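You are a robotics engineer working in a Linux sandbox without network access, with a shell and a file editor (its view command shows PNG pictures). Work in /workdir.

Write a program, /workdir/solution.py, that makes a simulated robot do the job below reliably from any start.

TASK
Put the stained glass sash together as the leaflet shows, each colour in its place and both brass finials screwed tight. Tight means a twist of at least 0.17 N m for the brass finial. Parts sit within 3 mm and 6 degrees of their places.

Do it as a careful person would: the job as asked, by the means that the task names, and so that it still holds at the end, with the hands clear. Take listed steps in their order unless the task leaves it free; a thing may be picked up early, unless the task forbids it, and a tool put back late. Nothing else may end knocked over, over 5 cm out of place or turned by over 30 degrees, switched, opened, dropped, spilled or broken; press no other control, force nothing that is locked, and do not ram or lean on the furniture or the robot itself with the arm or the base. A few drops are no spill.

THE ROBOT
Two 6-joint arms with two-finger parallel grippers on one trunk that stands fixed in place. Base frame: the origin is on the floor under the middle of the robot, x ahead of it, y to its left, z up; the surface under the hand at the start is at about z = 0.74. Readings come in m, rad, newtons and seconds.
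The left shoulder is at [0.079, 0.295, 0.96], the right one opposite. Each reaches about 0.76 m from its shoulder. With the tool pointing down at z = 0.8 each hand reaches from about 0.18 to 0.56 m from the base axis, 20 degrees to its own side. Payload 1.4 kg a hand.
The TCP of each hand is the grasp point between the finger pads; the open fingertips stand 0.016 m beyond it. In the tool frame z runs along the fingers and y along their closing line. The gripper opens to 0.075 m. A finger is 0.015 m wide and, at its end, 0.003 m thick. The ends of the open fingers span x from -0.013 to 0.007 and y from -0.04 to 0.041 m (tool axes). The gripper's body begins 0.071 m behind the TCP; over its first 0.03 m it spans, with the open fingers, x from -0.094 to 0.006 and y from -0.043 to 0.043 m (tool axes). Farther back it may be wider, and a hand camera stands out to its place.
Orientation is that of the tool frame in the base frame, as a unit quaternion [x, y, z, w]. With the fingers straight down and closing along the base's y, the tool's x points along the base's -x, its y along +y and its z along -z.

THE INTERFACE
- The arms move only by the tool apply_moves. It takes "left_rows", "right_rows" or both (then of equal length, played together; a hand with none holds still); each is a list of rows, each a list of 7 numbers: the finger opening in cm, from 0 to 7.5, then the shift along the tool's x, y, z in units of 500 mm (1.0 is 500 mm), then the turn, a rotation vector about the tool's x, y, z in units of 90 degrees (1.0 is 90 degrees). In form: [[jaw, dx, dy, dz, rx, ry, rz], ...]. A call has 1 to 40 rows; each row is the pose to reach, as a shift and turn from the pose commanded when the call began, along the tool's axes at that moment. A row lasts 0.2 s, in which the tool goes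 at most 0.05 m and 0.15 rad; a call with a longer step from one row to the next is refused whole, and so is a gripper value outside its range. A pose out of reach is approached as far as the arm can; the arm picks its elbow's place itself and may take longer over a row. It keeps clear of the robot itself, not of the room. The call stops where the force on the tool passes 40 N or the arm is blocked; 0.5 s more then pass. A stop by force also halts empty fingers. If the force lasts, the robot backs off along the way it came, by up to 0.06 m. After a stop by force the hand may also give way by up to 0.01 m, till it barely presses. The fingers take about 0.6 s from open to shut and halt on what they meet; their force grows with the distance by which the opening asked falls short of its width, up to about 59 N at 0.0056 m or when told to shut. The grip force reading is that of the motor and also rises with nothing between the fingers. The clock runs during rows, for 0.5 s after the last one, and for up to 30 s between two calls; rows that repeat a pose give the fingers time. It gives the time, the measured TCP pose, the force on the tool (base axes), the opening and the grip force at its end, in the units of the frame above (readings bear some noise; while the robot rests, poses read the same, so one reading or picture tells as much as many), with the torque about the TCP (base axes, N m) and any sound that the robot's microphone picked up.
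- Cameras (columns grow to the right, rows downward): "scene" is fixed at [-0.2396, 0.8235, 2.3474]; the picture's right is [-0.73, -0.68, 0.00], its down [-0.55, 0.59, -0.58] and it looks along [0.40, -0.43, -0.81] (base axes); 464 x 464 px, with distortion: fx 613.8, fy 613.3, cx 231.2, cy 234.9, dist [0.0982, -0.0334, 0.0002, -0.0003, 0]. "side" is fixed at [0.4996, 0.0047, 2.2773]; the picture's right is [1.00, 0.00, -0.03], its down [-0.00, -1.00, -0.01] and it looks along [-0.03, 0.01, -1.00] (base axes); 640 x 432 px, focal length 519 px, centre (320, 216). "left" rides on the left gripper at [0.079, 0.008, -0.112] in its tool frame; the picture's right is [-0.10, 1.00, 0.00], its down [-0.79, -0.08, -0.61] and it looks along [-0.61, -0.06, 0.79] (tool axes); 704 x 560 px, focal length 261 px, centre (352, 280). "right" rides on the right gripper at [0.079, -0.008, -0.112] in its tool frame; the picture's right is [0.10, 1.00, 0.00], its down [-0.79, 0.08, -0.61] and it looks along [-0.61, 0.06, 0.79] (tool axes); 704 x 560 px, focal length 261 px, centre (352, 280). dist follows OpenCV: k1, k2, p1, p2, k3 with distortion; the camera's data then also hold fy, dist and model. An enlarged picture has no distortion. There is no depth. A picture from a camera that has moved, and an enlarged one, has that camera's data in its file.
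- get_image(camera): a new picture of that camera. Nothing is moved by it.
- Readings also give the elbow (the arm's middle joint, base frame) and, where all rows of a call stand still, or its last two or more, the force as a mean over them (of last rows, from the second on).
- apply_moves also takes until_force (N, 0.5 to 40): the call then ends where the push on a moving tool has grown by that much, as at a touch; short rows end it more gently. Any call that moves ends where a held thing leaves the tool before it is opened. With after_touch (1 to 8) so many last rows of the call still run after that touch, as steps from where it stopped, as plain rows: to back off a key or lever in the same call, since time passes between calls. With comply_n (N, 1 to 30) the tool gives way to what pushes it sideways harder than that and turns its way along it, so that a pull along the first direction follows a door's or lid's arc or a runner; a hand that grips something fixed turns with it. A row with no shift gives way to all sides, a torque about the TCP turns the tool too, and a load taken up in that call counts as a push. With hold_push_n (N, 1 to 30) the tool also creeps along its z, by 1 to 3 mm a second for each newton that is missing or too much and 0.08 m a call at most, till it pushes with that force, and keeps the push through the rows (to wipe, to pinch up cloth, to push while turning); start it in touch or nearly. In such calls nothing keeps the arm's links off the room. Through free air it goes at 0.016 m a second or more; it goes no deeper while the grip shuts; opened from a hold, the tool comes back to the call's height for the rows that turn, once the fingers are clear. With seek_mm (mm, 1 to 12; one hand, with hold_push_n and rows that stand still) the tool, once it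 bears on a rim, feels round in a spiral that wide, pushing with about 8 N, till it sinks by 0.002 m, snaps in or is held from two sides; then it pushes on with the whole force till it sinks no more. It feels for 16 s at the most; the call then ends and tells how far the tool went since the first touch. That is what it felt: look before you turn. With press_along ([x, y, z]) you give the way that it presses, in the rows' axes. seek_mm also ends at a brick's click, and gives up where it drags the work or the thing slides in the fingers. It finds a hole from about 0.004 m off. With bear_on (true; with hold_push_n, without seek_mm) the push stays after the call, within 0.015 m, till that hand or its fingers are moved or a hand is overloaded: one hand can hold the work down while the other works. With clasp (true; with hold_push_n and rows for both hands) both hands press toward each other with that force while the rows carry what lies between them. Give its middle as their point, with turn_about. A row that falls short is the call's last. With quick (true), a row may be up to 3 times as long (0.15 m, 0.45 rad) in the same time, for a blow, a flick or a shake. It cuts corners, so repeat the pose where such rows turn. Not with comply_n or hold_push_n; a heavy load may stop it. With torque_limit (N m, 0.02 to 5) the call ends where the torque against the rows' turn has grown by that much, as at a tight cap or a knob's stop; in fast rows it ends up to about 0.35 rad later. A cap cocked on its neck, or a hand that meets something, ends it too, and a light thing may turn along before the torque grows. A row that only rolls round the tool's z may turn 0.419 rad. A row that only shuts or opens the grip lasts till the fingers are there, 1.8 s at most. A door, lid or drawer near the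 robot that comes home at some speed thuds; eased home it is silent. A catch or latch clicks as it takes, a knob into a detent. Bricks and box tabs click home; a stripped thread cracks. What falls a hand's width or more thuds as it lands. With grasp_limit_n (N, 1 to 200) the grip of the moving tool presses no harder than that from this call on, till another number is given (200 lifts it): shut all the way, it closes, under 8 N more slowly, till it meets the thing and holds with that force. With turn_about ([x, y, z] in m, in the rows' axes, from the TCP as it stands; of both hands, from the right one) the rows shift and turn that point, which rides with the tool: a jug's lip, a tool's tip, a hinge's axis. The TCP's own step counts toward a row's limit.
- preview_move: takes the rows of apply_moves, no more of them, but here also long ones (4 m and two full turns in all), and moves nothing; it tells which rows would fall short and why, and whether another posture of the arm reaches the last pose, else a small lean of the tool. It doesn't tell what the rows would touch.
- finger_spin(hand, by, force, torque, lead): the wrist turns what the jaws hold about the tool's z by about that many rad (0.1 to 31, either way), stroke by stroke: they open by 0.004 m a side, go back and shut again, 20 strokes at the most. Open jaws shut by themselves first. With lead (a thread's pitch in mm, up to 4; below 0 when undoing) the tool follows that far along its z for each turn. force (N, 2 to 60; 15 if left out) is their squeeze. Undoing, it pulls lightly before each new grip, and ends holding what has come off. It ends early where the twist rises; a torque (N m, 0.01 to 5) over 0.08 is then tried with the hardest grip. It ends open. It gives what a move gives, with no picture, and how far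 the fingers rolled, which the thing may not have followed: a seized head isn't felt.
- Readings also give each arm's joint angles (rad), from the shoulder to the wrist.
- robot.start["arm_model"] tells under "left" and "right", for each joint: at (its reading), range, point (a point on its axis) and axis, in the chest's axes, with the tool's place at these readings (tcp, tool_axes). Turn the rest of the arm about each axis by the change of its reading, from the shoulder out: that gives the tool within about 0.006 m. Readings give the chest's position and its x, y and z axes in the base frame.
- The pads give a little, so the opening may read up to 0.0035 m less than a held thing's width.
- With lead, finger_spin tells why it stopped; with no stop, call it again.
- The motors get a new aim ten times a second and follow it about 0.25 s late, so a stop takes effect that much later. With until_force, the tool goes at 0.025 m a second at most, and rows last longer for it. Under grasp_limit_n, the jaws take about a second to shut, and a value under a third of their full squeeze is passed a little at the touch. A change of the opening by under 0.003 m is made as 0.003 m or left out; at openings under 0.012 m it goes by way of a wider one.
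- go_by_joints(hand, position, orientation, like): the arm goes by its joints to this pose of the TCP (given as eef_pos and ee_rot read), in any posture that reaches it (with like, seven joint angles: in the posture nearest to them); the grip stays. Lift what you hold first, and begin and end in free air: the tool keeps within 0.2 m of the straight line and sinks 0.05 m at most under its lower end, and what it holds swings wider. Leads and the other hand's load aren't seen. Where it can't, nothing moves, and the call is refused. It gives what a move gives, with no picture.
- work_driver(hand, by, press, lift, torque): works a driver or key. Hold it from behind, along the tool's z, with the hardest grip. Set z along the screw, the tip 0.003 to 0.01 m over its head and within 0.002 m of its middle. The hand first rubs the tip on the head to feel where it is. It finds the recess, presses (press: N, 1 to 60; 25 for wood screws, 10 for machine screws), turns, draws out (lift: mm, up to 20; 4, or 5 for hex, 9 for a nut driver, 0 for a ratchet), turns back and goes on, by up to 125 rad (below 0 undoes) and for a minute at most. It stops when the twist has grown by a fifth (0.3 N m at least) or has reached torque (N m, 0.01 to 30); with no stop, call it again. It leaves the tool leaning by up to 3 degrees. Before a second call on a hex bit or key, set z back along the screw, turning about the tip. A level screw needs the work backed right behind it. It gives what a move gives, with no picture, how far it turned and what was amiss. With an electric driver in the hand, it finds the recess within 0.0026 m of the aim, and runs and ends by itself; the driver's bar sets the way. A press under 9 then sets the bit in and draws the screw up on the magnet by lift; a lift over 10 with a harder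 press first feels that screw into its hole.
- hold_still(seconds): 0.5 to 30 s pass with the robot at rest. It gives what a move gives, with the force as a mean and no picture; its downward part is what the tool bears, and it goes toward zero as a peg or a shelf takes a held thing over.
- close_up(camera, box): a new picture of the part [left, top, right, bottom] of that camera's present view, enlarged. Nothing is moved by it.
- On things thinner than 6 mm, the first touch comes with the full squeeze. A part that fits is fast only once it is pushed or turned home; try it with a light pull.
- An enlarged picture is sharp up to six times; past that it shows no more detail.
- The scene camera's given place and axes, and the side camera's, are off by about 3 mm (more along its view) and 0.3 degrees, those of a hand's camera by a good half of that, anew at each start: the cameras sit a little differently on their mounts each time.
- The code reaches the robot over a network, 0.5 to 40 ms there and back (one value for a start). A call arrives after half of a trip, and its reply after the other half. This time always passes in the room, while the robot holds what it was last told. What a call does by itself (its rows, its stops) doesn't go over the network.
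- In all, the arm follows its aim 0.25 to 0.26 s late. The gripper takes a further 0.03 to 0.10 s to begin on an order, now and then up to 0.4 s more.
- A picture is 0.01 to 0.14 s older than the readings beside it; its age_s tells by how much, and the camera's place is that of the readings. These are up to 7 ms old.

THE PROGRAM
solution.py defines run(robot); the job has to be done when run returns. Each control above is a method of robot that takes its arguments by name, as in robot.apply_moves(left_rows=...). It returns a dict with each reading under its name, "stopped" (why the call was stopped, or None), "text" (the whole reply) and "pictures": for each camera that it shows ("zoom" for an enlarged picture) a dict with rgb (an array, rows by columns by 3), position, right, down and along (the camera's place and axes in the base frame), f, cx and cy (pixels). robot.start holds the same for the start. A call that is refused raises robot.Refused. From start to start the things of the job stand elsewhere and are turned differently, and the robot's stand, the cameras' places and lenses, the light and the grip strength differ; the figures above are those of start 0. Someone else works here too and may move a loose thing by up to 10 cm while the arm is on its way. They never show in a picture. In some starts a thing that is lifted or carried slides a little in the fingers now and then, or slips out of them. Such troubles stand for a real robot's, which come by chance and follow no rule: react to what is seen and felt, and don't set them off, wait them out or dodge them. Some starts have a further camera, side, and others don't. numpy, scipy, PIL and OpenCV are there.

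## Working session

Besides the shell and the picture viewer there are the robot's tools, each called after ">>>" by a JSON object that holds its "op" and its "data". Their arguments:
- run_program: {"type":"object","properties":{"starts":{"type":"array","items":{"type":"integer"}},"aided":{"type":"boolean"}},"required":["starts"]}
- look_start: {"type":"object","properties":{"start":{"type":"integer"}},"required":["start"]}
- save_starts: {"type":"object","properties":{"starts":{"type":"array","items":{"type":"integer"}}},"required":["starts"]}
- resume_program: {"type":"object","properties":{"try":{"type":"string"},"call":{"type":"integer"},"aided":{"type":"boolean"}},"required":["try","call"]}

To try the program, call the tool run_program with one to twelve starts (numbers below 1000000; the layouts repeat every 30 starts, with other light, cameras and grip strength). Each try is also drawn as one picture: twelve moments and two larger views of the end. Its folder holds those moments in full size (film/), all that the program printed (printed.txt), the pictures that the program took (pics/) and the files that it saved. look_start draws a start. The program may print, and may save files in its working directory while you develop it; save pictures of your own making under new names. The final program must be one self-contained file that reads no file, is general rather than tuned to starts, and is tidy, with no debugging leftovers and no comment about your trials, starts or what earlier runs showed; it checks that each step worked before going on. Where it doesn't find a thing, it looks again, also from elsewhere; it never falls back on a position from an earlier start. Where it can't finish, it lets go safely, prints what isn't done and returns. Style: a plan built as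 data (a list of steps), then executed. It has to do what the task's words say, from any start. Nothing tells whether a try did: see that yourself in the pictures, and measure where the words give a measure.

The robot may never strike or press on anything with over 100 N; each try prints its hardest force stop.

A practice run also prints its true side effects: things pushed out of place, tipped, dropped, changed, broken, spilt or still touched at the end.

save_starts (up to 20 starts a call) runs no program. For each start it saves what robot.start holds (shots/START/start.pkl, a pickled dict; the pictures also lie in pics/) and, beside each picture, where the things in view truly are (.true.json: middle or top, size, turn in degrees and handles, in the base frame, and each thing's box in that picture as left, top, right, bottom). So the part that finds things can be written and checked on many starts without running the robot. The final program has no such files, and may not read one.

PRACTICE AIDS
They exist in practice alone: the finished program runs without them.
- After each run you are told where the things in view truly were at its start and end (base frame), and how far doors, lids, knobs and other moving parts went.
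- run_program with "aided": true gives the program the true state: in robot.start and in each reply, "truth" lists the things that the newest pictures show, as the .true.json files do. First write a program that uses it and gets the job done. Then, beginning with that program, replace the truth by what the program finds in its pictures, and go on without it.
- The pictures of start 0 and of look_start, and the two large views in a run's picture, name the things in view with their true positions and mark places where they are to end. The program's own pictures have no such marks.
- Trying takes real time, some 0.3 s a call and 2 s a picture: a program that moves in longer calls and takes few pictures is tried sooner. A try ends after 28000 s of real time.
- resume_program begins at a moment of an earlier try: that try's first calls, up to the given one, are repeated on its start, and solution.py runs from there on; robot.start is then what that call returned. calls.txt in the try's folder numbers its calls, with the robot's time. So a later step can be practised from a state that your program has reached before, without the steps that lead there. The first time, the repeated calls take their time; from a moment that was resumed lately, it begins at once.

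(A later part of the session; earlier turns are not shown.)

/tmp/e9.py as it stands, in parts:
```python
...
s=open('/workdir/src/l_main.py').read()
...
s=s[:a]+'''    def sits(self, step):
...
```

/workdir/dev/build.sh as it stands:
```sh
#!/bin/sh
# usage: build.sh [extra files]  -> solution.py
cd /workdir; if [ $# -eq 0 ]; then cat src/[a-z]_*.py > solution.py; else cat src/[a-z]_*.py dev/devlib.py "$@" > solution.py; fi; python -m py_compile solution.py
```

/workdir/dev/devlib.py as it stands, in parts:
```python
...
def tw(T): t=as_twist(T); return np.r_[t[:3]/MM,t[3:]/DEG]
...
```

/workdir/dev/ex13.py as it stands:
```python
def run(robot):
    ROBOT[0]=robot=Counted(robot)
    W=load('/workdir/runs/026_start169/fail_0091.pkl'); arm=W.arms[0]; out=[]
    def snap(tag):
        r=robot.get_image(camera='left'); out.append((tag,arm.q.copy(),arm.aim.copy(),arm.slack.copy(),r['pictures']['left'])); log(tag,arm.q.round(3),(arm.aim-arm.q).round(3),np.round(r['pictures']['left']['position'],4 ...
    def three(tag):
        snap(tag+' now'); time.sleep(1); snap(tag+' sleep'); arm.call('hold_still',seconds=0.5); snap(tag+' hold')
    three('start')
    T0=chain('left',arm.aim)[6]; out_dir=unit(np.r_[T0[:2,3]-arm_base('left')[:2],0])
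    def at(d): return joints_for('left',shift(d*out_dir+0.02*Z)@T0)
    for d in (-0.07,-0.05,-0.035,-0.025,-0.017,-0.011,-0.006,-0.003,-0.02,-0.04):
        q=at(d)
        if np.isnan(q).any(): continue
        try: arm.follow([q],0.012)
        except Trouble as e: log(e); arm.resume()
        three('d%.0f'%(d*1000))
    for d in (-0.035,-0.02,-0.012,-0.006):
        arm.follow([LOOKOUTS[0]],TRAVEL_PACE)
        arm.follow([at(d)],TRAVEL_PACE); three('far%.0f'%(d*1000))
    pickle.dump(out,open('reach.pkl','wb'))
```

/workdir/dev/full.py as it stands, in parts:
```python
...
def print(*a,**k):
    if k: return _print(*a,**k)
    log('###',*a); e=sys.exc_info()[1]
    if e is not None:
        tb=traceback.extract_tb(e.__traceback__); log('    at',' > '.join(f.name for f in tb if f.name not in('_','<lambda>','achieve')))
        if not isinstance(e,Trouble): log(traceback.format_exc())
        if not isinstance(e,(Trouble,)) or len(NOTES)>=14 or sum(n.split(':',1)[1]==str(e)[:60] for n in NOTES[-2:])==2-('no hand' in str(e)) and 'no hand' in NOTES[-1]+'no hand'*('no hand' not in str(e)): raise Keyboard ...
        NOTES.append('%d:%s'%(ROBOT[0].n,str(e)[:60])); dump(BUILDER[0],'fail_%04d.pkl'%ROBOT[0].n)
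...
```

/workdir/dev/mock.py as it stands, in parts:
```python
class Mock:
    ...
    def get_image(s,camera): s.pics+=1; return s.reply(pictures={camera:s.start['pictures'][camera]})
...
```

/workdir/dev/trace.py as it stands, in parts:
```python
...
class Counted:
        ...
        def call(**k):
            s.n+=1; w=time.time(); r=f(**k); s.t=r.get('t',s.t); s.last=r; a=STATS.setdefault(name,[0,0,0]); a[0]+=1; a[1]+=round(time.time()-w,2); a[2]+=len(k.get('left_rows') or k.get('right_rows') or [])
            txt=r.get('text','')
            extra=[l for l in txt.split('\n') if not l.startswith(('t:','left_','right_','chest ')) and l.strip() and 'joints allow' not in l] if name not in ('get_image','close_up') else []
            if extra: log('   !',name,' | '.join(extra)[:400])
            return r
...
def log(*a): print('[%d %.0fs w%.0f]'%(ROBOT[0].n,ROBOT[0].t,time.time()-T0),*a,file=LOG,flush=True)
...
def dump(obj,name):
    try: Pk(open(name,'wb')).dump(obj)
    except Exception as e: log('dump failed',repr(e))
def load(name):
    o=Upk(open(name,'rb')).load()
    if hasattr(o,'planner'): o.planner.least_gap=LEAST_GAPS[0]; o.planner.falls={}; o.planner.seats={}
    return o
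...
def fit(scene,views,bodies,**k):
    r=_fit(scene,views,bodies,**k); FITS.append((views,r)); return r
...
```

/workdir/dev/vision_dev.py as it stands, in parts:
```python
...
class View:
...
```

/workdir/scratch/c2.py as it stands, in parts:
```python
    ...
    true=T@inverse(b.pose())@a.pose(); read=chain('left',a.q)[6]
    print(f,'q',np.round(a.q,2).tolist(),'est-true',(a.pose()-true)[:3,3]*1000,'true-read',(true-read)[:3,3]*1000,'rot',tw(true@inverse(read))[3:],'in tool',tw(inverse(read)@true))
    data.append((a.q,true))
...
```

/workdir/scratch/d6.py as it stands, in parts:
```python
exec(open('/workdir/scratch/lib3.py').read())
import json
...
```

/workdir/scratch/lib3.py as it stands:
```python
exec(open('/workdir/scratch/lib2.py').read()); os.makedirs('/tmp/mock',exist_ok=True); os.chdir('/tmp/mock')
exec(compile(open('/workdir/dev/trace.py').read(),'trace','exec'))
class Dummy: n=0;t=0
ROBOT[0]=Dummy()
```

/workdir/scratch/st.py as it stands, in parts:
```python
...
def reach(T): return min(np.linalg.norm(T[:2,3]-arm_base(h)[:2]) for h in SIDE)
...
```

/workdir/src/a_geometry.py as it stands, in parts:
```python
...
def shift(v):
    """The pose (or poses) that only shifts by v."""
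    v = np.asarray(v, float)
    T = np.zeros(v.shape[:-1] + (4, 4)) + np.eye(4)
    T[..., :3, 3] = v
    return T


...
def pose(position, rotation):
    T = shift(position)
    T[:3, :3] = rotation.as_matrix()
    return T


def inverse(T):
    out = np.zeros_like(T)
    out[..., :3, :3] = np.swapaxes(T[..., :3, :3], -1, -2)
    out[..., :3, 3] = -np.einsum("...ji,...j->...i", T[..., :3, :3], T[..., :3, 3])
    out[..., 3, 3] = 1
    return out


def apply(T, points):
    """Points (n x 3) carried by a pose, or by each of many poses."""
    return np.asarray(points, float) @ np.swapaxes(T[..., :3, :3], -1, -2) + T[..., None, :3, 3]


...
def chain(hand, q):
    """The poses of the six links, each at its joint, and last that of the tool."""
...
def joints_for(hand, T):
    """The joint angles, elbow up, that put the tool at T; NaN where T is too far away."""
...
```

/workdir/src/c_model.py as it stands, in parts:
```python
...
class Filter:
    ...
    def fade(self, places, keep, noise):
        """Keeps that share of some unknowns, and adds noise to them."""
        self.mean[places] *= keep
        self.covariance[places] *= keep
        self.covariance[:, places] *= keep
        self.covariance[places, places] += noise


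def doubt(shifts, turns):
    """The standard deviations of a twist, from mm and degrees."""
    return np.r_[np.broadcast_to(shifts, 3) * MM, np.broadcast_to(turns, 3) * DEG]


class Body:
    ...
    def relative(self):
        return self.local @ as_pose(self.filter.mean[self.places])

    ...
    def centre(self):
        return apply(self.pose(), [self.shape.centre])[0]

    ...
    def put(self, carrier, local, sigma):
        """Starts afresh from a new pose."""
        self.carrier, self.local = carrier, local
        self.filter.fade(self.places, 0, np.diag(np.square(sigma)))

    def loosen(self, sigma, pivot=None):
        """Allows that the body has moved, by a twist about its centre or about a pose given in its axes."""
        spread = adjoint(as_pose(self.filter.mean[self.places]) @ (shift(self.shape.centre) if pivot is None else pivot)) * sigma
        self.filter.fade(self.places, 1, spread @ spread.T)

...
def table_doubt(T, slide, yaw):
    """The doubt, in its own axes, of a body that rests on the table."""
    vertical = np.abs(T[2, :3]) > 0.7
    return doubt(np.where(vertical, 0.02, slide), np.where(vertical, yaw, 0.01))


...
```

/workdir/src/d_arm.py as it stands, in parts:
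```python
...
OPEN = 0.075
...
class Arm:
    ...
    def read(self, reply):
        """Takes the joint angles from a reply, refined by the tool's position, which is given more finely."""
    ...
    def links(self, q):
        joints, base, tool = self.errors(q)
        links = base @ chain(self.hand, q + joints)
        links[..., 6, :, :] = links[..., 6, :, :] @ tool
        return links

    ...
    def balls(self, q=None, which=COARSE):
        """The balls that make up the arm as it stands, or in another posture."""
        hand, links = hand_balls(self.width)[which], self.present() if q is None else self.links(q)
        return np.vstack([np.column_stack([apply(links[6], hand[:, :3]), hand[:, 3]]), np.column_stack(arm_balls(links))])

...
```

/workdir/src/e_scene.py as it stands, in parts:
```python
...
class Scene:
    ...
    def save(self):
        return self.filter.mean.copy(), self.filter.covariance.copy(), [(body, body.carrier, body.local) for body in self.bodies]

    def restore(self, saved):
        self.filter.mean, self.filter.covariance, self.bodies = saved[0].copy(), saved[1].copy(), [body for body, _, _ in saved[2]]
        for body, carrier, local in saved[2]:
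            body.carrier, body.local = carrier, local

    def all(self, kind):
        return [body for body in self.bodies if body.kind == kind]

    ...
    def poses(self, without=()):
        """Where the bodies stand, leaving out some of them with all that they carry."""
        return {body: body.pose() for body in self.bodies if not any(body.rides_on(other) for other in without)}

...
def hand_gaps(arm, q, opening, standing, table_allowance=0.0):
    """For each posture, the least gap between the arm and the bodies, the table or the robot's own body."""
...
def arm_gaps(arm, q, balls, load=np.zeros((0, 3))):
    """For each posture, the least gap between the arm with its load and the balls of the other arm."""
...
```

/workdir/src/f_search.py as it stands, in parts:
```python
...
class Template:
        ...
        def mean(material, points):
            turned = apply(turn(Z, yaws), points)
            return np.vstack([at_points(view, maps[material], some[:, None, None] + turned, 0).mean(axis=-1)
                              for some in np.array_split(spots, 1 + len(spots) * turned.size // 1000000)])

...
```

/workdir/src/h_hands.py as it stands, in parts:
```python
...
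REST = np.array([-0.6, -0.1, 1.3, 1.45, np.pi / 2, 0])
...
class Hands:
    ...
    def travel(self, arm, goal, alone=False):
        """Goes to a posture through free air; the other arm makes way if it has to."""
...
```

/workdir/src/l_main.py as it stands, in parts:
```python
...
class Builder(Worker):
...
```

```bash
cd /workdir && cat runs/028_start169/log.txt | cut -c1-220 | head -60; cat scratch/lib2.py; python -c "
import json; d=json.load(open('shots/19/pics/000_side.true.json')); print(str(d)[:900])"
```

```text
[1 0s w2] start now [-0.24  1.23  0.56  1.23  1.38  1.71] [ 0.    0.03 -0.04  0.03 -0.01  0.01] [0.62 0.3  0.95] [-3.6, -1.4, 0.6] 
[2 0s w4] start sleep [-0.24  1.23  0.56  1.23  1.38  1.71] [ 0.    0.03 -0.04  0.03 -0.01  0.01] [0.62 0.3  0.95] [-3.6, -1.4, 0.6] 
[4 173s w6] start hold [-0.24  1.23  0.56  1.24  1.38  1.71] [ 0.    0.03 -0.05  0.03 -0.01  0.01] [0.62 0.3  0.95] [-8.9, -1.8, -0.5] 
[6 178s w9] d-70 now [-0.26  0.82  1.28  0.94  1.38  1.7 ] [-0.   -0.02  0.01 -0.01 -0.01 -0.01] [0.55 0.3  0.97] [5.8, 0.8, 0.3] 
[7 178s w11] d-70 sleep [-0.26  0.82  1.28  0.94  1.38  1.7 ] [-0.   -0.02  0.01 -0.01 -0.01 -0.01] [0.55 0.3  0.97] [5.8, 0.8, 0.3] 
[9 181s w12] d-70 hold [-0.26  0.82  1.28  0.94  1.38  1.7 ] [-0.   -0.02  0.01 -0.01 -0.01 -0.01] [0.55 0.3  0.97] [4.3, 0.9, -0.8] 
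[11 182s w14] d-50 now [-0.25  0.91  1.11  1.02  1.38  1.71] [ 0.    0.01 -0.01  0.   -0.01  0.  ] [0.57 0.3  0.97] [-6.8, -2.0, -0.6] 
[12 182s w16] d-50 sleep [-0.25  0.91  1.11  1.02  1.38  1.71] [ 0.    0.01 -0.01  0.   -0.01  0.  ] [0.57 0.3  0.97] [-6.8, -2.0, -0.6] 
[14 184s w17] d-50 hold [-0.25  0.91  1.1   1.02  1.37  1.71] [ 0.    0.01 -0.    0.   -0.01  0.  ] [0.57 0.3  0.97] [-4.5, -1.1, -0.6] 
[16 186s w19] d-35 now [-0.25  0.98  0.98  1.07  1.37  1.71] [ 0.    0.02 -0.02  0.01  0.01  0.  ] [0.59 0.3  0.97] [-2.4, 0.1, -0.9] 
[17 186s w21] d-35 sleep [-0.25  0.98  0.98  1.07  1.37  1.71] [ 0.    0.02 -0.02  0.01  0.01  0.  ] [0.59 0.3  0.97] [-2.4, 0.1, -0.9] 
[19 188s w22] d-35 hold [-0.25  0.98  0.98  1.07  1.37  1.71] [ 0.    0.02 -0.02  0.01  0.01  0.  ] [0.59 0.3  0.97] [-5.0, -1.0, -0.7] 
[21 190s w24] d-25 now [-0.25  1.04  0.86  1.14  1.37  1.71] [ 0.    0.02 -0.02  0.01  0.   -0.01] [0.6  0.3  0.97] [-9.0, -1.8, -1.1] 
[22 190s w26] d-25 sleep [-0.25  1.04  0.86  1.14  1.37  1.71] [ 0.    0.02 -0.02  0.01  0.   -0.01] [0.6  0.3  0.97] [-9.0, -1.8, -1.1] 
[24 192s w27] d-25 hold [-0.25  1.04  0.86  1.14  1.37  1.71] [ 0.    0.02 -0.02  0.01  0.   -0.01] [0.6  0.3  0.97] [-5.3, -1.6, 0.3] 
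[26 194s w28] d-17 now [-0.25  1.1   0.76  1.18  1.37  1.71] [ 0.    0.02 -0.02  0.01  0.    0.01] [0.6  0.3  0.97] [-8.7, -1.4, -1.2] 
[27 194s w30] d-17 sleep [-0.25  1.1   0.76  1.18  1.37  1.71] [ 0.    0.02 -0.02  0.01  0.    0.01] [0.6  0.3  0.97] [-8.7, -1.4, -1.2] 
[29 196s w31] d-17 hold [-0.25  1.09  0.76  1.18  1.37  1.71] [ 0.    0.02 -0.02  0.01  0.    0.01] [0.6  0.3  0.97] [-7.0, -2.2, -0.3] 
[31 198s w33] d-11 now [-0.24  1.15  0.65  1.24  1.37  1.72] [ 0.    0.01 -0.01  0.    0.    0.01] [0.61 0.3  0.97] [-11.8, -3.5, -1.5] 
[32 198s w36] d-11 sleep [-0.24  1.15  0.65  1.24  1.37  1.72] [ 0.    0.01 -0.01  0.    0.    0.01] [0.61 0.3  0.97] [-11.8, -3.5, -1.5] 
[34 200s w37] d-11 hold [-0.24  1.15  0.65  1.24  1.37  1.72] [ 0.    0.01 -0.    0.    0.    0.  ] [0.61 0.3  0.97] [-6.9, -1.8, 0.3] 
[36 201s w39] d-6 now [-0.24  1.2   0.56  1.28  1.38  1.71] [ 0.    0.02 -0.02  0.01  0.01 -0.  ] [0.61 0.3  0.97] [-0.6, -0.2, 0.1] 
[37 201s w41] d-6 sleep [-0.24  1.2   0.56  1.28  1.38  1.71] [ 0.    0.02 -0.02  0.01  0.01 -0.  ] [0.61 0.3  0.97] [-0.6, -0.2, 0.1] 
[39 203s w42] d-6 hold [-0.24  1.2   0.56  1.28  1.38  1.71] [ 0.    0.01 -0.01  0.01  0.01 -0.  ] [0.61 0.3  0.97] [-5.7, -1.5, -0.4] 
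[41 205s w43] d-3 now [-0.24  1.27  0.48  1.27  1.38  1.72] [ 0.   -0.01 -0.02  0.05 -0.    0.01] [0.62 0.3  0.95] [7.2, 2.2, -1.9] 
[42 205s w45] d-3 sleep [-0.24  1.27  0.48  1.27  1.38  1.72] [ 0.   -0.01 -0.02  0.05 -0.    0.01] [0.62 0.3  0.95] [7.2, 2.2, -1.9] 
[44 207s w46] d-3 hold [-0.24  1.27  0.48  1.27  1.38  1.72] [ 0.01 -0.01 -0.02  0.05 -0.    0.01] [0.62 0.3  0.95] [8.1, 2.7, -1.2] 
[46 210s w49] d-20 now [-0.25  1.07  0.81  1.15  1.37  1.71] [-0.   -0.01 -0.    0.01 -0.01 -0.01] [0.6  0.3  0.97] [8.2, 3.5, 0.4] 
[47 210s w51] d-20 sleep [-0.25  1.07  0.81  1.15  1.37  1.71] [-0.   -0.01 -0.    0.01 -0.01 -0.01] [0.6  0.3  0.97] [8.2, 3.5, 0.4] 
[49 212s w52] d-20 hold [-0.25  1.07  0.82  1.15  1.37  1.71] [-0.   -0.01 -0.01  0.01 -0.01 -0.01] [0.6  0.3  0.97] [8.3, 2.2, 0.8] 
[51 214s w53] d-40 now [-0.25  0.96  1.03  1.05  1.37  1.7 ] [-0.   -0.02  0.   -0.   -0.01 -0.  ] [0.58 0.3  0.97] [-0.5, -1.3, -1.3] 
[52 214s w55] d-40 sleep [-0.25  0.96  1.03  1.05  1.37  1.7 ] [-0.   -0.02  0.   -0.   -0.01 -0.  ] [0.58 0.3  0.97] [-0.5, -1.3, -1.3] 
[54 216s w56] d-40 hold [-0.25  0.96  1.03  1.05  1.37  1.7 ] [-0.   -0.02  0.   -0.   -0.01 -0.  ] [0.58 0.3  0.97] [4.1, 0.1, -1.1] 
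[57 224s w62] far-35 now [-0.25  0.98  0.98  1.07  1.37  1.71] [-0.    0.02 -0.02  0.   -0.01  0.01] [0.59 0.3  0.97] [-5.7, -2.1, 0.1] 
[58 224s w64] far-35 sleep [-0.25  0.98  0.98  1.07  1.37  1.71] [-0.    0.02 -0.02  0.   -0.01  0.01] [0.59 0.3  0.97] [-5.7, -2.1, 0.1] 
[60 227s w65] far-35 hold [-0.25  0.98  0.97  1.07  1.37  1.71] [-0.    0.02 -0.01  0.   -0.01  0.01] [0.59 0.3  0.97] [-6.6, -1.5, 0.9] 
[63 235s w70] far-20 now [-0.25  1.08  0.77  1.17  1.37  1.71] [-0.    0.01  0.01 -0.01 -0.01  0.01] [0.6  0.3  0.97] [5.8, 0.8, 0.4] 
[64 235s w73] far-20 sleep [-0.25  1.08  0.77  1.17  1.37  1.71] [-0.    0.01  0.01 -0.01 -0.01  0.01] [0.6  0.3  0.97] [5.8, 0.8, 0.4] 
[66 237s w74] far-20 hold [-0.25  1.08  0.77  1.17  1.37  1.71] [-0.    0.01  0.01 -0.01 -0.01  0.01] [0.6  0.3  0.97] [0.9, -0.1, 0.8] 
[69 246s w79] far-12 now [-0.24  1.13  0.7   1.21  1.37  1.71] [-0.    0.02 -0.03  0.01 -0.01  0.01] [0.61 0.3  0.97] [-10.5, -2.0, -0.7] 
[70 246s w81] far-12 sleep [-0.24  1.13  0.7   1.21  1.37  1.71] [-0.    0.02 -0.03  0.01 -0.01  0.01] [0.61 0.3  0.97] [-10.5, -2.0, -0.7] 
[72 248s w82] far-12 hold [-0.24  1.13  0.69  1.21  1.37  1.71] [-0.    0.02 -0.03  0.01 -0.01  0.01] [0.61 0.3  0.97] [-6.9, -2.2, -1.5] 
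[75 257s w88] far-6 now [-0.24  1.19  0.56  1.26  1.37  1.71] [-0.    0.02 -0.02  0.02 -0.01  0.01] [0.62 0.3  0.97] [-6.3, -2.2, -0.7] 
[76 257s w90] far-6 sleep [-0.24  1.19  0.56  1.26  1.37  1.71] [-0.    0.02 -0.02  0.02 -0.01  0.01] [0.62 0.3  0.97] [-6.3, -2.2, -0.7] 
[78 259s w91] far-6 hold [-0.24  1.2   0.55  1.28  1.37  1.71] [-0.    0.01 -0.01  0.   -0.01  0.01] [0.62 0.3  0.97] [-9.5, -2.4, -0.9] 
import glob
for f in sorted(glob.glob('/workdir/src/[a-y]_*.py'))+['/workdir/dev/devlib.py']: exec(compile(open(f).read(),f,'exec'))
class Stub:
    def __init__(s,n): s.start=pickle.load(open(f'/workdir/shots/{n}/start.pkl','rb'))
def things(n): return [t for f in glob.glob(f'/workdir/shots/{n}/pics/*.true.json') for t in json.load(open(f))['things']]
{'time_s': 0.0, 'things': [{'name': 'sash frame', 'centre': [0.479, 0.014, 0.837], 'size': [0.326, 0.07, 0.195], 'yaw': -93.0, 'tilt': 0, 'foot_top_z': [0.74, 0.935], 'box': [247, 164, 366, 265]}, {'name': 'upright bar', 'centre': [0.323, 0.304, 0.828], 'size': [0.02, 0.024, 0.164], 'yaw': -57.0, 'tilt': 0, 'foot_top_z': [0.746, 0.91], 'box': [159, 192, 181, 222]}, {'name': 'upright bar', 'centre': [0.382, 0.341, 0.828], 'size': [0.02, 0.024, 0.164], 'yaw': -57.0, 'tilt': 0, 'foot_top_z': [0.746, 0.91], 'box': [161, 165, 182, 197]}, {'name': 'blue pane', 'centre': [0.47, 0.246, 0.778], 'size': [0.076, 0.004, 0.064], 'yaw': -82.0, 'tilt': 0, 'foot_top_z': [0.746, 0.81], 'box': [212, 169, 242, 189]}, {'name': 'red pane', 'centre': [0.551, -0.29, 0.778], 'size': [0.076, 0.004, 0.064], 'yaw': -87.0, 'tilt': 0, 'foot_top_z': [0.746, 0.81], 'box': [411, 243, 443, 265]}, {'name': 'blue pane', '
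```

```bash
cd /workdir && cat > scratch/c1.py <<'E'
exec(open('/workdir/scratch/lib3.py').read())
W=load('/workdir/runs/026_start169/fail_0091.pkl'); scene=W.scene; arm=W.arms[0]
data=pickle.load(open('/workdir/runs/028_start169/reach.pkl','rb'))
# freeze bodies at the model's poses shifted to the truth
G=shift([0.020,-0.003,0])
for b in scene.bodies:
    if b.carrier is None:
        T=G@b.pose(); b.put(None,T,doubt(.01,.01))
    else: b.put(b.carrier,b.relative(),doubt(.01,.01))
fin=max(scene.all('finial'),key=lambda b:b.centre()[1]); fin.loosen(table_doubt(fin.pose(),2,3))
F=scene.filter; F.mean[arm.places.start+18:arm.places.start+21]+=G[:3,3]
F.fade(arm.places,1,0); F.covariance[arm.places]=0; F.covariance[:,arm.places]=0
cp=arm.camera.places; F.covariance[cp]=0; F.covariance[:,cp]=0
order=list(range(3,len(data)))+[0,1,2]
for i in order:
    tag,q,aim,slack,pic=data[i]; arm.q=q; arm.slack=slack; v=View(pic,arm.camera); best=None
    F.fade(arm.drift,0,np.diag(doubt(8,2)**2)); saved=scene.save()
    for off in ([0,0,0],[-.02,0,-.02],[-.01,0,-.01],[.01,0,.01]):
        scene.restore(saved); F.mean[arm.drift.start:arm.drift.start+3]=arm.pose()[:3,:3].T@off
        r=fit(scene,[v],scene.bodies); m=np.mean(list(r.values()) or [0])
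        if best is None or m>best[0]: best=(m,scene.save())
        if m>.5: break
    scene.restore(saved); M=arm.pose().copy(); scene.restore(best[1]); T=arm.pose(); R=chain('left',q)[6]
    print('%-12s'%tag,'%.2f'%best[0],'elb %.2f'%q[2],'true-read',(T[:3,3]-R[:3,3])*1000,tw(T@inverse(R))[3:],'| true-model',(T[:3,3]-M[:3,3])*1000,tw(T@inverse(M))[3:],'| qtrue',joints_for('left',T)[1:4])
E
OMP_NUM_THREADS=1 python scratch/c1.py
```

```text
d-70 now     0.61 elb 1.28 true-read [ -0.27  -3.59 -11.93] [-1.25  4.98  2.28] | true-model [-4.72  3.18  2.14] [-0.43 -0.42 -0.07] | qtrue [0.9  1.18 1.05]
d-70 sleep   0.61 elb 1.28 true-read [ -0.28  -3.57 -11.91] [-1.25  4.99  2.28] | true-model [-4.73  3.2   2.16] [-0.43 -0.41 -0.07] | qtrue [0.9  1.18 1.05]
d-70 hold    0.61 elb 1.28 true-read [ -0.36  -3.49 -12.09] [-1.27  5.    2.29] | true-model [-4.82  3.27  1.98] [-0.44 -0.4  -0.06] | qtrue [0.9  1.18 1.05]
d-50 now     0.59 elb 1.11 true-read [ -0.75  -0.24 -10.97] [-1.26  4.85  2.51] | true-model [-4.74  3.76  3.67] [-0.43 -0.57 -0.05] | qtrue [1.   0.98 1.14]
d-50 sleep   0.58 elb 1.11 true-read [  0.17  -0.8  -11.48] [-1.51  4.77  2.49] | true-model [-3.82  3.2   3.17] [-0.67 -0.66 -0.05] | qtrue [1.   0.98 1.14]
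d-50 hold    0.58 elb 1.11 true-read [ -0.84  -0.6  -10.95] [-1.22  4.88  2.46] | true-model [-4.89  3.74  3.77] [-0.41 -0.56 -0.05] | qtrue [1.   0.98 1.14]
d-35 now     0.56 elb 0.98 true-read [ -1.43  -0.33 -11.59] [-1.36  4.89  2.51] | true-model [-5.43  3.92  3.38] [-0.4  -0.54 -0.04] | qtrue [1.08 0.84 1.2 ]
d-35 sleep   0.55 elb 0.98 true-read [ -1.37  -0.42 -11.54] [-1.34  4.89  2.5 ] | true-model [-5.37  3.83  3.43] [-0.38 -0.54 -0.06] | qtrue [1.08 0.84 1.2 ]
d-35 hold    0.57 elb 0.98 true-read [ -1.42  -0.31 -11.58] [-1.36  4.9   2.51] | true-model [-5.42  3.92  3.4 ] [-0.4  -0.53 -0.04] | qtrue [1.08 0.84 1.2 ]
d-25 now     0.56 elb 0.86 true-read [ -2.17   0.07 -11.41] [-1.3   4.88  2.69] | true-model [-6.21  4.14  3.74] [-0.37 -0.59  0.02] | qtrue [1.15 0.7  1.28]
d-25 sleep   0.56 elb 0.86 true-read [ -2.1   -0.12 -11.4 ] [-1.3   4.88  2.66] | true-model [-6.15  3.96  3.75] [-0.37 -0.59 -0.  ] | qtrue [1.15 0.7  1.28]
d-25 hold    0.56 elb 0.86 true-read [ -2.18  -0.12 -11.39] [-1.3   4.88  2.67] | true-model [-6.23  3.96  3.77] [-0.37 -0.59  0.01] | qtrue [1.15 0.7  1.28]
d-17 now     0.56 elb 0.76 true-read [ -3.43  -0.58 -11.75] [-1.31  4.87  2.56] | true-model [-7.38  3.51  3.74] [-0.36 -0.6   0.  ] | qtrue [1.21 0.57 1.33]
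d-17 sleep   0.56 elb 0.76 true-read [ -3.4   -0.64 -11.75] [-1.3   4.87  2.55] | true-model [-7.35  3.45  3.74] [-0.35 -0.61 -0.  ] | qtrue [1.21 0.57 1.33]
d-17 hold    0.56 elb 0.76 true-read [ -3.45  -0.59 -11.91] [-1.29  4.88  2.56] | true-model [-7.4   3.48  3.6 ] [-0.35 -0.59  0.  ] | qtrue [1.21 0.57 1.33]
d-11 now     0.54 elb 0.65 true-read [ -5.98  -1.13 -12.2 ] [-1.3   4.89  2.64] | true-model [-9.9   2.91  3.41] [-0.37 -0.6   0.08] | qtrue [1.27 0.47 1.39]
d-11 sleep   0.54 elb 0.65 true-read [ -5.81  -1.13 -11.9 ] [-1.29  4.85  2.64] | true-model [-9.73  2.91  3.71] [-0.36 -0.64  0.08] | qtrue [1.27 0.46 1.39]
d-11 hold    0.54 elb 0.65 true-read [ -6.27  -1.01 -12.36] [-1.28  4.91  2.56] | true-model [-10.18   2.97   3.31] [-0.37 -0.58  0.  ] | qtrue [1.27 0.46 1.39]
d-6 now      0.54 elb 0.57 true-read [-10.2   -2.35 -13.98] [-1.2   5.04  2.5 ] | true-model [-14.19   1.64   1.75] [-0.26 -0.47 -0.17] | qtrue [1.27 0.46 1.39]
d-6 sleep    0.54 elb 0.57 true-read [-10.17  -2.38 -13.96] [-1.19  5.03  2.49] | true-model [-14.16   1.6    1.78] [-0.26 -0.48 -0.18] | qtrue [1.27 0.46 1.39]
d-6 hold     0.56 elb 0.56 true-read [ -9.88  -2.1  -13.21] [-1.17  4.94  2.61] | true-model [-13.86   1.85   2.5 ] [-0.25 -0.57 -0.06] | qtrue [1.27 0.46 1.39]
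d-3 now      0.54 elb 0.48 true-read [-14.32  -2.9  -15.76] [-1.16  4.73  2.55] | true-model [-18.04   1.02   0.42] [-0.22 -0.78 -0.02] | qtrue [1.27 0.53 1.3 ]
d-3 sleep    0.55 elb 0.48 true-read [-14.33  -2.95 -15.68] [-1.15  4.73  2.55] | true-model [-18.05   0.98   0.5 ] [-0.22 -0.79 -0.01] | qtrue [1.27 0.53 1.3 ]
d-3 hold     0.55 elb 0.48 true-read [-14.43  -3.1  -15.66] [-1.16  4.75  2.54] | true-model [-18.16   0.91   0.53] [-0.22 -0.76 -0.01] | qtrue [1.27 0.53 1.3 ]
d-20 now     0.56 elb 0.81 true-read [ 5.03 -1.32 -2.99] [-0.79  2.96  2.36] | true-model [ 0.71  5.52 12.58] [ 0.14 -2.53 -0.  ] | qtrue [1.18 0.61 1.29]
d-20 sleep   0.55 elb 0.81 true-read [ -4.39  -3.62 -14.72] [-1.35  5.39  2.37] | true-model [-8.71  3.22  0.85] [-0.47 -0.11  0.02] | qtrue [1.18 0.65 1.29]
d-20 hold    0.56 elb 0.82 true-read [ -3.32  -3.38 -13.23] [-1.29  5.13  2.36] | true-model [-7.61  3.47  2.24] [-0.41 -0.37  0.02] | qtrue [1.18 0.65 1.29]
d-40 now     0.59 elb 1.03 true-read [ -1.08  -3.48 -12.55] [-1.3   5.04  2.39] | true-model [-5.4   3.22  2.27] [-0.5  -0.44  0.05] | qtrue [1.05 0.9  1.18]
d-40 sleep   0.57 elb 1.03 true-read [ -1.22  -3.39 -12.49] [-1.28  4.99  2.19] | true-model [-5.54  3.31  2.33] [-0.5  -0.49 -0.15] | qtrue [1.05 0.9  1.18]
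d-40 hold    0.57 elb 1.03 true-read [ -1.22  -3.24 -12.7 ] [-1.29  5.04  2.32] | true-model [-5.54  3.39  2.12] [-0.5  -0.44 -0.03] | qtrue [1.05 0.9  1.18]
far-35 now   0.58 elb 0.98 true-read [ -1.24  -3.26 -11.67] [-1.29  4.94  2.2 ] | true-model [-5.5   3.4   3.65] [-0.48 -0.53 -0.04] | qtrue [1.07 0.83 1.2 ]
far-35 sleep 0.58 elb 0.98 true-read [ -0.84  -3.09 -11.72] [-1.3   4.91  2.22] | true-model [-5.1   3.58  3.59] [-0.49 -0.56 -0.02] | qtrue [1.07 0.83 1.21]
far-35 hold  0.57 elb 0.97 true-read [ -1.19  -3.1  -11.56] [-1.31  4.93  2.24] | true-model [-5.45  3.57  3.77] [-0.49 -0.55 -0.01] | qtrue [1.07 0.83 1.2 ]
far-20 now   0.56 elb 0.77 true-read [ -3.61  -4.08 -12.46] [-1.2   5.04  2.14] | true-model [-7.84  2.58  3.37] [-0.39 -0.47 -0.11] | qtrue [1.2  0.59 1.32]
far-20 sleep 0.57 elb 0.77 true-read [ -3.17  -3.61 -12.48] [-1.21  4.94  2.2 ] | true-model [-7.4   3.06  3.34] [-0.4  -0.57 -0.04] | qtrue [1.2  0.59 1.31]
far-20 hold  0.57 elb 0.77 true-read [ -3.34  -3.81 -12.17] [-1.2   4.98  2.19] | true-model [-7.57  2.86  3.66] [-0.38 -0.53 -0.06] | qtrue [1.2  0.59 1.31]
far-12 now   0.57 elb 0.70 true-read [ -5.24  -3.85 -13.71] [-1.29  5.18  2.21] | true-model [-9.37  2.78  2.06] [-0.53 -0.33 -0.02] | qtrue [1.25 0.5  1.36]
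far-12 sleep 0.56 elb 0.70 true-read [ -3.5   -3.35 -11.27] [-1.17  4.66  2.22] | true-model [-7.64  3.28  4.5 ] [-0.4  -0.85 -0.02] | qtrue [1.25 0.5  1.36]
far-12 hold  0.58 elb 0.69 true-read [ -4.64  -3.84 -12.57] [-1.27  4.96  2.19] | true-model [-8.8   2.81  3.3 ] [-0.47 -0.56 -0.05] | qtrue [1.25 0.5  1.36]
far-6 now    0.54 elb 0.56 true-read [-27.69  -9.6  -41.59] [-2.56 10.74  2.24] | true-model [-31.94  -2.98 -25.18] [-1.84  5.17  0.01] | qtrue [1.32 0.45 1.42]
far-6 sleep  0.55 elb 0.56 true-read [-14.02  -6.2  -17.69] [-1.5   6.17  2.23] | true-model [-18.26   0.41  -1.28] [-0.69  0.63 -0.01] | qtrue [1.27 0.47 1.38]
far-6 hold   0.57 elb 0.55 true-read [-10.37  -5.03 -13.58] [-1.16  4.89  2.24] | true-model [-14.54   1.43   2.51] [-0.37 -0.64 -0.02] | qtrue [1.26 0.47 1.37]
start now    0.53 elb 0.56 true-read [-24.91  -5.77 -33.95] [-2.25  9.33  2.59] | true-model [-28.5   -2.15 -17.65] [-1.52  3.78  0.04] | qtrue [1.35 0.44 1.39]
start sleep  0.54 elb 0.56 true-read [-11.31  -2.4  -14.06] [-1.28  5.11  2.59] | true-model [-14.9    1.22   2.23] [-0.46 -0.41  0.02] | qtrue [1.3  0.46 1.34]
start hold   0.54 elb 0.56 true-read [-10.56  -1.91 -13.36] [-1.22  4.91  2.62] | true-model [-14.14   1.72   2.86] [-0.41 -0.61  0.04] | qtrue [1.3  0.46 1.34]
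```

```bash
cd /workdir
cat > dev/ex14.py <<'E'
def run(robot):
    ROBOT[0]=robot=Counted(robot); out=[]
    key=np.array(robot.start['left_eef_pos']+robot.start['right_eef_pos'])
    def sig(d): return np.array(json.load(open(d+'/pics/000_left.json'))['position']) if os.path.exists(d+'/pics/000_left.json') else None
    best=None
    for d in glob.glob('/workdir/runs/026_start*'):
        W=load(d+'/state_0000.pkl'); e=np.abs(W.arms[0].camera.local-Builder(robot).arms[0].camera.local).max()+np.abs(W.arms[0].q-np.delete(robot.start['left_joint angles'],2)).max()+np.abs(W.arms[1].q-np.delete(robot.start['right_joint angles'],2)).max()
        if best is None or e<best[0]: best=(e,d)
    log(best); W=load(sorted(glob.glob(best[1]+'/state_*.pkl'))[1]); scene=W.scene; rg=np.random.default_rng(1)
    for arm in W.arms: arm.read(robot.start); arm.aim=arm.q; arm.astray=True
    for arm in W.arms:
        W.travel(arm.other,REST)
        n=6000; q=np.c_[rg.uniform(-.7,1.0,n),rg.uniform(-.4,1.3,n),rg.uniform(.6,2.4,n),rg.uniform(-.3,1.5,n),np.pi/2+rg.uniform(-.7,.7,n),rg.uniform(-1.9,1.9,n)]
        L=arm.links(q); T=L[:,6]; ok=(T[:,2,3]>.79)&(T[:,2,3]<1.03)&(T[:,2,2]<-.45)&(T[:,0,3]>.24)
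        q,T=q[ok],T[ok]; C=T@arm.camera.local
        pts=np.array([b.centre() for b in scene.bodies if b.kind not in('leaflet','finial')]); loc=apply(inverse(C),pts)
        seen=((loc[...,2]>.06)&(np.abs(loc[...,0]/loc[...,2])<1.1)&(loc[...,1]/loc[...,2]>-.95)&(loc[...,1]/loc[...,2]<.1)&(loc[...,2]<.45)).sum(1)
        q=q[seen>=5]; q=q[(hand_gaps(arm,q,OPEN,scene.poses())>.029)&(arm_gaps(arm,q,arm.other.balls())>.07)]
        pick=[0]; s=(q-q.mean(0))/q.std(0)
        while len(pick)<min(34,len(q)): pick.append(cdist(s,s[pick]).min(1).argmax() if len(pick)%2 else rg.integers(len(q)))
        todo=list(q[pick]); log(arm,len(q))
        while todo:
            g=todo.pop(int(np.argmin([np.linalg.norm(g-arm.q) for g in todo])))
            try: W.travel(arm,g,alone=True)
            except Trouble as e: log(e); continue
            now=robot.get_image(camera=arm.hand)['pictures'][arm.hand] if len(todo)%3==0 else None; q0=arm.q.copy()
            arm.call('hold_still',seconds=0.7)
            out.append((arm.hand,arm.q.copy(),arm.other.q.copy(),arm.slack.copy(),robot.get_image(camera=arm.hand)['pictures'][arm.hand],q0,now,arm.reply))
    pickle.dump(out,open('cal.pkl','wb'))
E
sh dev/build.sh dev/trace.py dev/ex14.py
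```

```text
(no output)
```

>>> {"op": "run_program", "data": {"starts": [169,172,152,155,164,166]}}

```text
start 169: the program ran to its end; ended at 264 s after 228 calls; force stops 0; side effects: none; picture: runs/029_start169/film.png
truly, at the start (base frame, m): sash frame middle [0.479, 0.014, 0.837], turned -93.0 degrees; upright bar middle [0.323, 0.304, 0.828], turned -57.0 degrees; upright bar middle [0.382, 0.341, 0.828], turned -57.0 degrees; blue pane middle [0.47, 0.246, 0.778], turned -82.0 degrees; red pane middle [0.551, -0.29, 0.778], turned -87.0 degrees; blue pane middle [0.431, -0.296, 0.778], turned -87.0 degrees; yellow pane middle [0.491, -0.293, 0.778], turned -87.0 degrees; green pane middle [0.589, 0.262, 0.778], turned -82.0 degrees; yellow pane middle [0.53, 0.254, 0.778], turned -82.0 degrees; cross bar middle [0.563, -0.152, 0.747], turned 92.0 degrees; cross bar middle [0.381, -0.046, 0.747], turned -82.0 degrees; cross bar middle [0.251, -0.019, 0.747], turned -90.0 degrees; head rail middle [0.319, 0.019, 0.75], turned -84.0 degrees; brass finial middle [0.619, 0.36, 0.752], turned 106.0 degrees; brass finial middle [0.363, -0.195, 0.752], turned -41.0 degrees; mullion block middle [0.352, 0.323, 0.751], turned -57.0 degrees
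truly, at the end (base frame, m): sash frame middle [0.479, 0.014, 0.837], turned -93.0 degrees; upright bar middle [0.323, 0.304, 0.828], turned -57.0 degrees; upright bar middle [0.382, 0.341, 0.828], turned -57.0 degrees; blue pane middle [0.47, 0.246, 0.778], turned -82.0 degrees; red pane middle [0.551, -0.29, 0.778], turned -87.0 degrees; blue pane middle [0.431, -0.296, 0.778], turned -87.0 degrees; yellow pane middle [0.491, -0.293, 0.778], turned -87.0 degrees; green pane middle [0.589, 0.262, 0.778], turned -82.0 degrees; yellow pane middle [0.53, 0.254, 0.778], turned -82.0 degrees; cross bar middle [0.563, -0.152, 0.747], turned 92.0 degrees; cross bar middle [0.381, -0.046, 0.747], turned -82.0 degrees; cross bar middle [0.251, -0.019, 0.747], turned -90.0 degrees; head rail middle [0.319, 0.019, 0.75], turned -84.0 degrees; brass finial middle [0.619, 0.36, 0.752], turned 106.0 degrees; brass finial middle [0.363, -0.195, 0.752], turned -41.0 degrees; pane rack middle [0.491, -0.293, 0.75], turned -87.0 degrees

start 172: the program ran to its end; ended at 269 s after 231 calls; force stops 0; side effects: none; picture: runs/029_start172/film.png
truly, at the start (base frame, m): sash frame middle [0.603, -0.065, 0.837], turned -6.0 degrees; upright bar middle [0.439, 0.362, 0.828], turned -86.0 degrees; upright bar middle [0.509, 0.367, 0.828], turned -86.0 degrees; blue pane middle [0.411, 0.234, 0.778], turned -109.0 degrees; red pane middle [0.471, -0.27, 0.778], turned -72.0 degrees; blue pane middle [0.357, -0.307, 0.778], turned -72.0 degrees; yellow pane middle [0.414, -0.289, 0.778], turned -72.0 degrees; green pane middle [0.525, 0.195, 0.778], turned -109.0 degrees; yellow pane middle [0.468, 0.215, 0.778], turned -109.0 degrees; cross bar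 middle [0.262, 0.317, 0.747], turned 96.0 degrees; cross bar middle [0.6, 0.088, 0.747], turned -116.0 degrees; cross bar middle [0.502, -0.152, 0.747], turned -11.0 degrees; head rail middle [0.346, -0.046, 0.75], turned 107.0 degrees; brass finial middle [0.273, 0.241, 0.752], turned 114.0 degrees; brass finial middle [0.337, -0.392, 0.752], turned 88.0 degrees; pane rack middle [0.414, -0.289, 0.75], turned -72.0 degrees
truly, at the end (base frame, m): sash frame middle [0.603, -0.065, 0.837], turned -6.0 degrees; upright bar middle [0.439, 0.362, 0.828], turned -86.0 degrees; upright bar middle [0.509, 0.367, 0.828], turned -86.0 degrees; blue pane middle [0.411, 0.234, 0.778], turned -109.0 degrees; red pane middle [0.471, -0.27, 0.778], turned -72.0 degrees; blue pane middle [0.357, -0.307, 0.778], turned -72.0 degrees; yellow pane middle [0.414, -0.289, 0.778], turned -72.0 degrees; green pane middle [0.525, 0.195, 0.778], turned -109.0 degrees; yellow pane middle [0.468, 0.215, 0.778], turned -109.0 degrees; cross bar middle [0.262, 0.317, 0.747], turned 96.0 degrees; cross bar middle [0.6, 0.088, 0.747], turned -116.0 degrees; cross bar middle [0.502, -0.152, 0.747], turned -11.0 degrees; head rail middle [0.346, -0.046, 0.75], turned 107.0 degrees; brass finial middle [0.273, 0.241, 0.752], turned 114.0 degrees; brass finial middle [0.337, -0.392, 0.752], turned 88.0 degrees; pane rack middle [0.414, -0.289, 0.75], turned -72.0 degrees

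start 152: the program ran to its end; ended at 274 s after 231 calls; force stops 0; side effects: none; picture: runs/029_start152/film.png
truly, at the start (base frame, m): sash frame middle [0.48, 0.05, 0.837], turned -90.0 degrees; upright bar middle [0.376, 0.442, 0.828], turned -82.0 degrees; upright bar middle [0.446, 0.451, 0.828], turned -82.0 degrees; blue pane middle [0.397, 0.333, 0.778], turned -102.0 degrees; red pane middle [0.497, -0.239, 0.778], turned -112.0 degrees; blue pane middle [0.386, -0.194, 0.778], turned -112.0 degrees; yellow pane middle [0.441, -0.217, 0.778], turned -112.0 degrees; green pane middle [0.514, 0.307, 0.778], turned -102.0 degrees; yellow pane middle [0.456, 0.32, 0.778], turned -102.0 degrees; cross bar middle [0.578, 0.001, 0.747], turned -94.0 degrees; cross bar middle [0.556, 0.189, 0.747], turned -66.0 degrees; cross bar middle [0.565, -0.115, 0.747], turned 90.0 degrees; head rail middle [0.298, 0.072, 0.75], turned 101.0 degrees; brass finial middle [0.59, 0.358, 0.752], turned -36.0 degrees; brass finial middle [0.387, -0.037, 0.752], turned -107.0 degrees; pane rack middle [0.456, 0.32, 0.75], turned -102.0 degrees
truly, at the end (base frame, m): sash frame middle [0.48, 0.05, 0.837], turned -90.0 degrees; upright bar middle [0.376, 0.442, 0.828], turned -82.0 degrees; upright bar middle [0.446, 0.451, 0.828], turned -82.0 degrees; blue pane middle [0.397, 0.333, 0.778], turned -102.0 degrees; red pane middle [0.497, -0.239, 0.778], turned -112.0 degrees; blue pane middle [0.386, -0.194, 0.778], turned -112.0 degrees; yellow pane middle [0.441, -0.217, 0.778], turned -112.0 degrees; green pane middle [0.514, 0.307, 0.778], turned -102.0 degrees; yellow pane middle [0.456, 0.32, 0.778], turned -102.0 degrees; cross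 bar middle [0.578, 0.001, 0.747], turned -94.0 degrees; cross bar middle [0.556, 0.189, 0.747], turned -66.0 degrees; cross bar middle [0.565, -0.115, 0.747], turned 90.0 degrees; head rail middle [0.298, 0.072, 0.75], turned 101.0 degrees; brass finial middle [0.59, 0.358, 0.752], turned -36.0 degrees; brass finial middle [0.387, -0.037, 0.752], turned -107.0 degrees; pane rack middle [0.441, -0.217, 0.75], turned -112.0 degrees

start 155: the program ran to its end; ended at 277 s after 230 calls; force stops 0; side effects: none; picture: runs/029_start155/film.png
truly, at the start (base frame, m): sash frame middle [0.514, 0.012, 0.837], turned -82.0 degrees; upright bar middle [0.415, 0.455, 0.828], turned -87.0 degrees; upright bar middle [0.485, 0.459, 0.828], turned -87.0 degrees; blue pane middle [0.516, 0.297, 0.778], turned -80.0 degrees; red pane middle [0.571, -0.259, 0.778], turned -92.0 degrees; blue pane middle [0.451, -0.255, 0.778], turned -92.0 degrees; yellow pane middle [0.511, -0.257, 0.778], turned -92.0 degrees; green pane middle [0.635, 0.317, 0.778], turned -80.0 degrees; yellow pane middle [0.576, 0.307, 0.778], turned -80.0 degrees; cross bar middle [0.414, 0.032, 0.747], turned 81.0 degrees; cross bar middle [0.656, 0.133, 0.747], turned -7.0 degrees; cross bar middle [0.398, -0.107, 0.747], turned -71.0 degrees; head rail middle [0.319, 0.003, 0.75], turned -100.0 degrees; brass finial middle [0.32, 0.341, 0.752], turned -21.0 degrees; brass finial middle [0.381, -0.227, 0.752], turned -126.0 degrees; mullion block middle [0.45, 0.457, 0.751], turned -87.0 degrees
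truly, at the end (base frame, m): sash frame middle [0.514, 0.012, 0.837], turned -82.0 degrees; upright bar middle [0.415, 0.455, 0.828], turned -87.0 degrees; upright bar middle [0.485, 0.459, 0.828], turned -87.0 degrees; blue pane middle [0.516, 0.297, 0.778], turned -80.0 degrees; red pane middle [0.571, -0.259, 0.778], turned -92.0 degrees; blue pane middle [0.451, -0.255, 0.778], turned -92.0 degrees; yellow pane middle [0.511, -0.257, 0.778], turned -92.0 degrees; green pane middle [0.635, 0.317, 0.778], turned -80.0 degrees; yellow pane middle [0.576, 0.307, 0.778], turned -80.0 degrees; cross bar middle [0.414, 0.032, 0.747], turned 81.0 degrees; cross bar middle [0.656, 0.133, 0.747], turned -7.0 degrees; cross bar middle [0.398, -0.107, 0.747], turned -71.0 degrees; head rail middle [0.319, 0.003, 0.75], turned -100.0 degrees; brass finial middle [0.32, 0.341, 0.752], turned -21.0 degrees; brass finial middle [0.381, -0.227, 0.752], turned -126.0 degrees; mullion block middle [0.45, 0.457, 0.751], turned -87.0 degrees

start 164: the program ran to its end; ended at 272 s after 229 calls; force stops 0; side effects: none; picture: runs/029_start164/film.png
truly, at the start (base frame, m): sash frame middle [0.567, 0.036, 0.837], turned -76.0 degrees; upright bar middle [0.362, 0.41, 0.828], turned -69.0 degrees; upright bar middle [0.428, 0.435, 0.828], turned -69.0 degrees; blue pane middle [0.52, 0.306, 0.778], turned -84.0 degrees; red pane middle [0.564, -0.227, 0.778], turned -76.0 degrees; blue pane middle [0.447, -0.257, 0.778], turned -76.0 degrees; yellow pane middle [0.506, -0.242, 0.778], turned -76.0 degrees; green pane middle [0.639, 0.32, 0.778], turned -84.0 degrees; yellow pane middle [0.58, 0.313, 0.778], turned -84.0 degrees; cross bar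 middle [0.431, -0.026, 0.747], turned -77.0 degrees; cross bar middle [0.32, -0.228, 0.747], turned -171.0 degrees; cross bar middle [0.445, 0.13, 0.747], turned 105.0 degrees; head rail middle [0.286, 0.306, 0.75], turned 90.0 degrees; brass finial middle [0.518, 0.457, 0.752], turned 107.0 degrees; brass finial middle [0.372, -0.335, 0.752], turned 46.0 degrees; mullion block middle [0.395, 0.423, 0.751], turned -69.0 degrees
truly, at the end (base frame, m): sash frame middle [0.567, 0.036, 0.837], turned -76.0 degrees; upright bar middle [0.362, 0.41, 0.828], turned -69.0 degrees; upright bar middle [0.428, 0.435, 0.828], turned -69.0 degrees; blue pane middle [0.52, 0.306, 0.778], turned -84.0 degrees; red pane middle [0.564, -0.227, 0.778], turned -76.0 degrees; blue pane middle [0.447, -0.257, 0.778], turned -76.0 degrees; yellow pane middle [0.506, -0.242, 0.778], turned -76.0 degrees; green pane middle [0.639, 0.32, 0.778], turned -84.0 degrees; yellow pane middle [0.58, 0.313, 0.778], turned -84.0 degrees; cross bar middle [0.431, -0.026, 0.747], turned -77.0 degrees; cross bar middle [0.32, -0.228, 0.747], turned -171.0 degrees; cross bar middle [0.445, 0.13, 0.747], turned 105.0 degrees; head rail middle [0.286, 0.306, 0.75], turned 90.0 degrees; brass finial middle [0.518, 0.457, 0.752], turned 107.0 degrees; brass finial middle [0.372, -0.335, 0.752], turned 46.0 degrees; pane rack middle [0.506, -0.242, 0.75], turned -76.0 degrees

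start 166: the program ran to its end; ended at 276 s after 231 calls; force stops 0; side effects: none; picture: runs/029_start166/film.png
truly, at the start (base frame, m): sash frame middle [0.539, -0.016, 0.837], turned -79.0 degrees; upright bar middle [0.41, 0.362, 0.828], turned -99.0 degrees; upright bar middle [0.479, 0.352, 0.828], turned -99.0 degrees; blue pane middle [0.474, 0.229, 0.778], turned -94.0 degrees; red pane middle [0.485, -0.297, 0.778], turned -62.0 degrees; blue pane middle [0.379, -0.354, 0.778], turned -62.0 degrees; yellow pane middle [0.432, -0.325, 0.778], turned -62.0 degrees; green pane middle [0.594, 0.222, 0.778], turned -94.0 degrees; yellow pane middle [0.534, 0.225, 0.778], turned -94.0 degrees; cross bar middle [0.657, 0.271, 0.747], turned 87.0 degrees; cross bar middle [0.35, 0.253, 0.747], turned -29.0 degrees; cross bar middle [0.295, -0.304, 0.747], turned -105.0 degrees; head rail middle [0.397, 0.02, 0.75], turned 92.0 degrees; brass finial middle [0.33, 0.183, 0.752], turned 83.0 degrees; brass finial middle [0.321, -0.146, 0.752], turned 36.0 degrees; mullion block middle [0.445, 0.357, 0.751], turned -99.0 degrees
truly, at the end (base frame, m): sash frame middle [0.539, -0.016, 0.837], turned -79.0 degrees; upright bar middle [0.41, 0.362, 0.828], turned -99.0 degrees; upright bar middle [0.479, 0.352, 0.828], turned -99.0 degrees; blue pane middle [0.474, 0.229, 0.778], turned -94.0 degrees; red pane middle [0.485, -0.297, 0.778], turned -62.0 degrees; blue pane middle [0.379, -0.354, 0.778], turned -62.0 degrees; yellow pane middle [0.432, -0.325, 0.778], turned -62.0 degrees; green pane middle [0.594, 0.222, 0.778], turned -94.0 degrees; yellow pane middle [0.534, 0.225, 0.778], turned -94.0 degrees; cross bar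 middle [0.657, 0.271, 0.747], turned 87.0 degrees; cross bar middle [0.35, 0.253, 0.747], turned -29.0 degrees; cross bar middle [0.295, -0.304, 0.747], turned -105.0 degrees; head rail middle [0.397, 0.02, 0.75], turned 92.0 degrees; brass finial middle [0.33, 0.183, 0.752], turned 83.0 degrees; brass finial middle [0.321, -0.146, 0.752], turned 36.0 degrees; pane rack middle [0.534, 0.225, 0.75], turned -94.0 degrees
```

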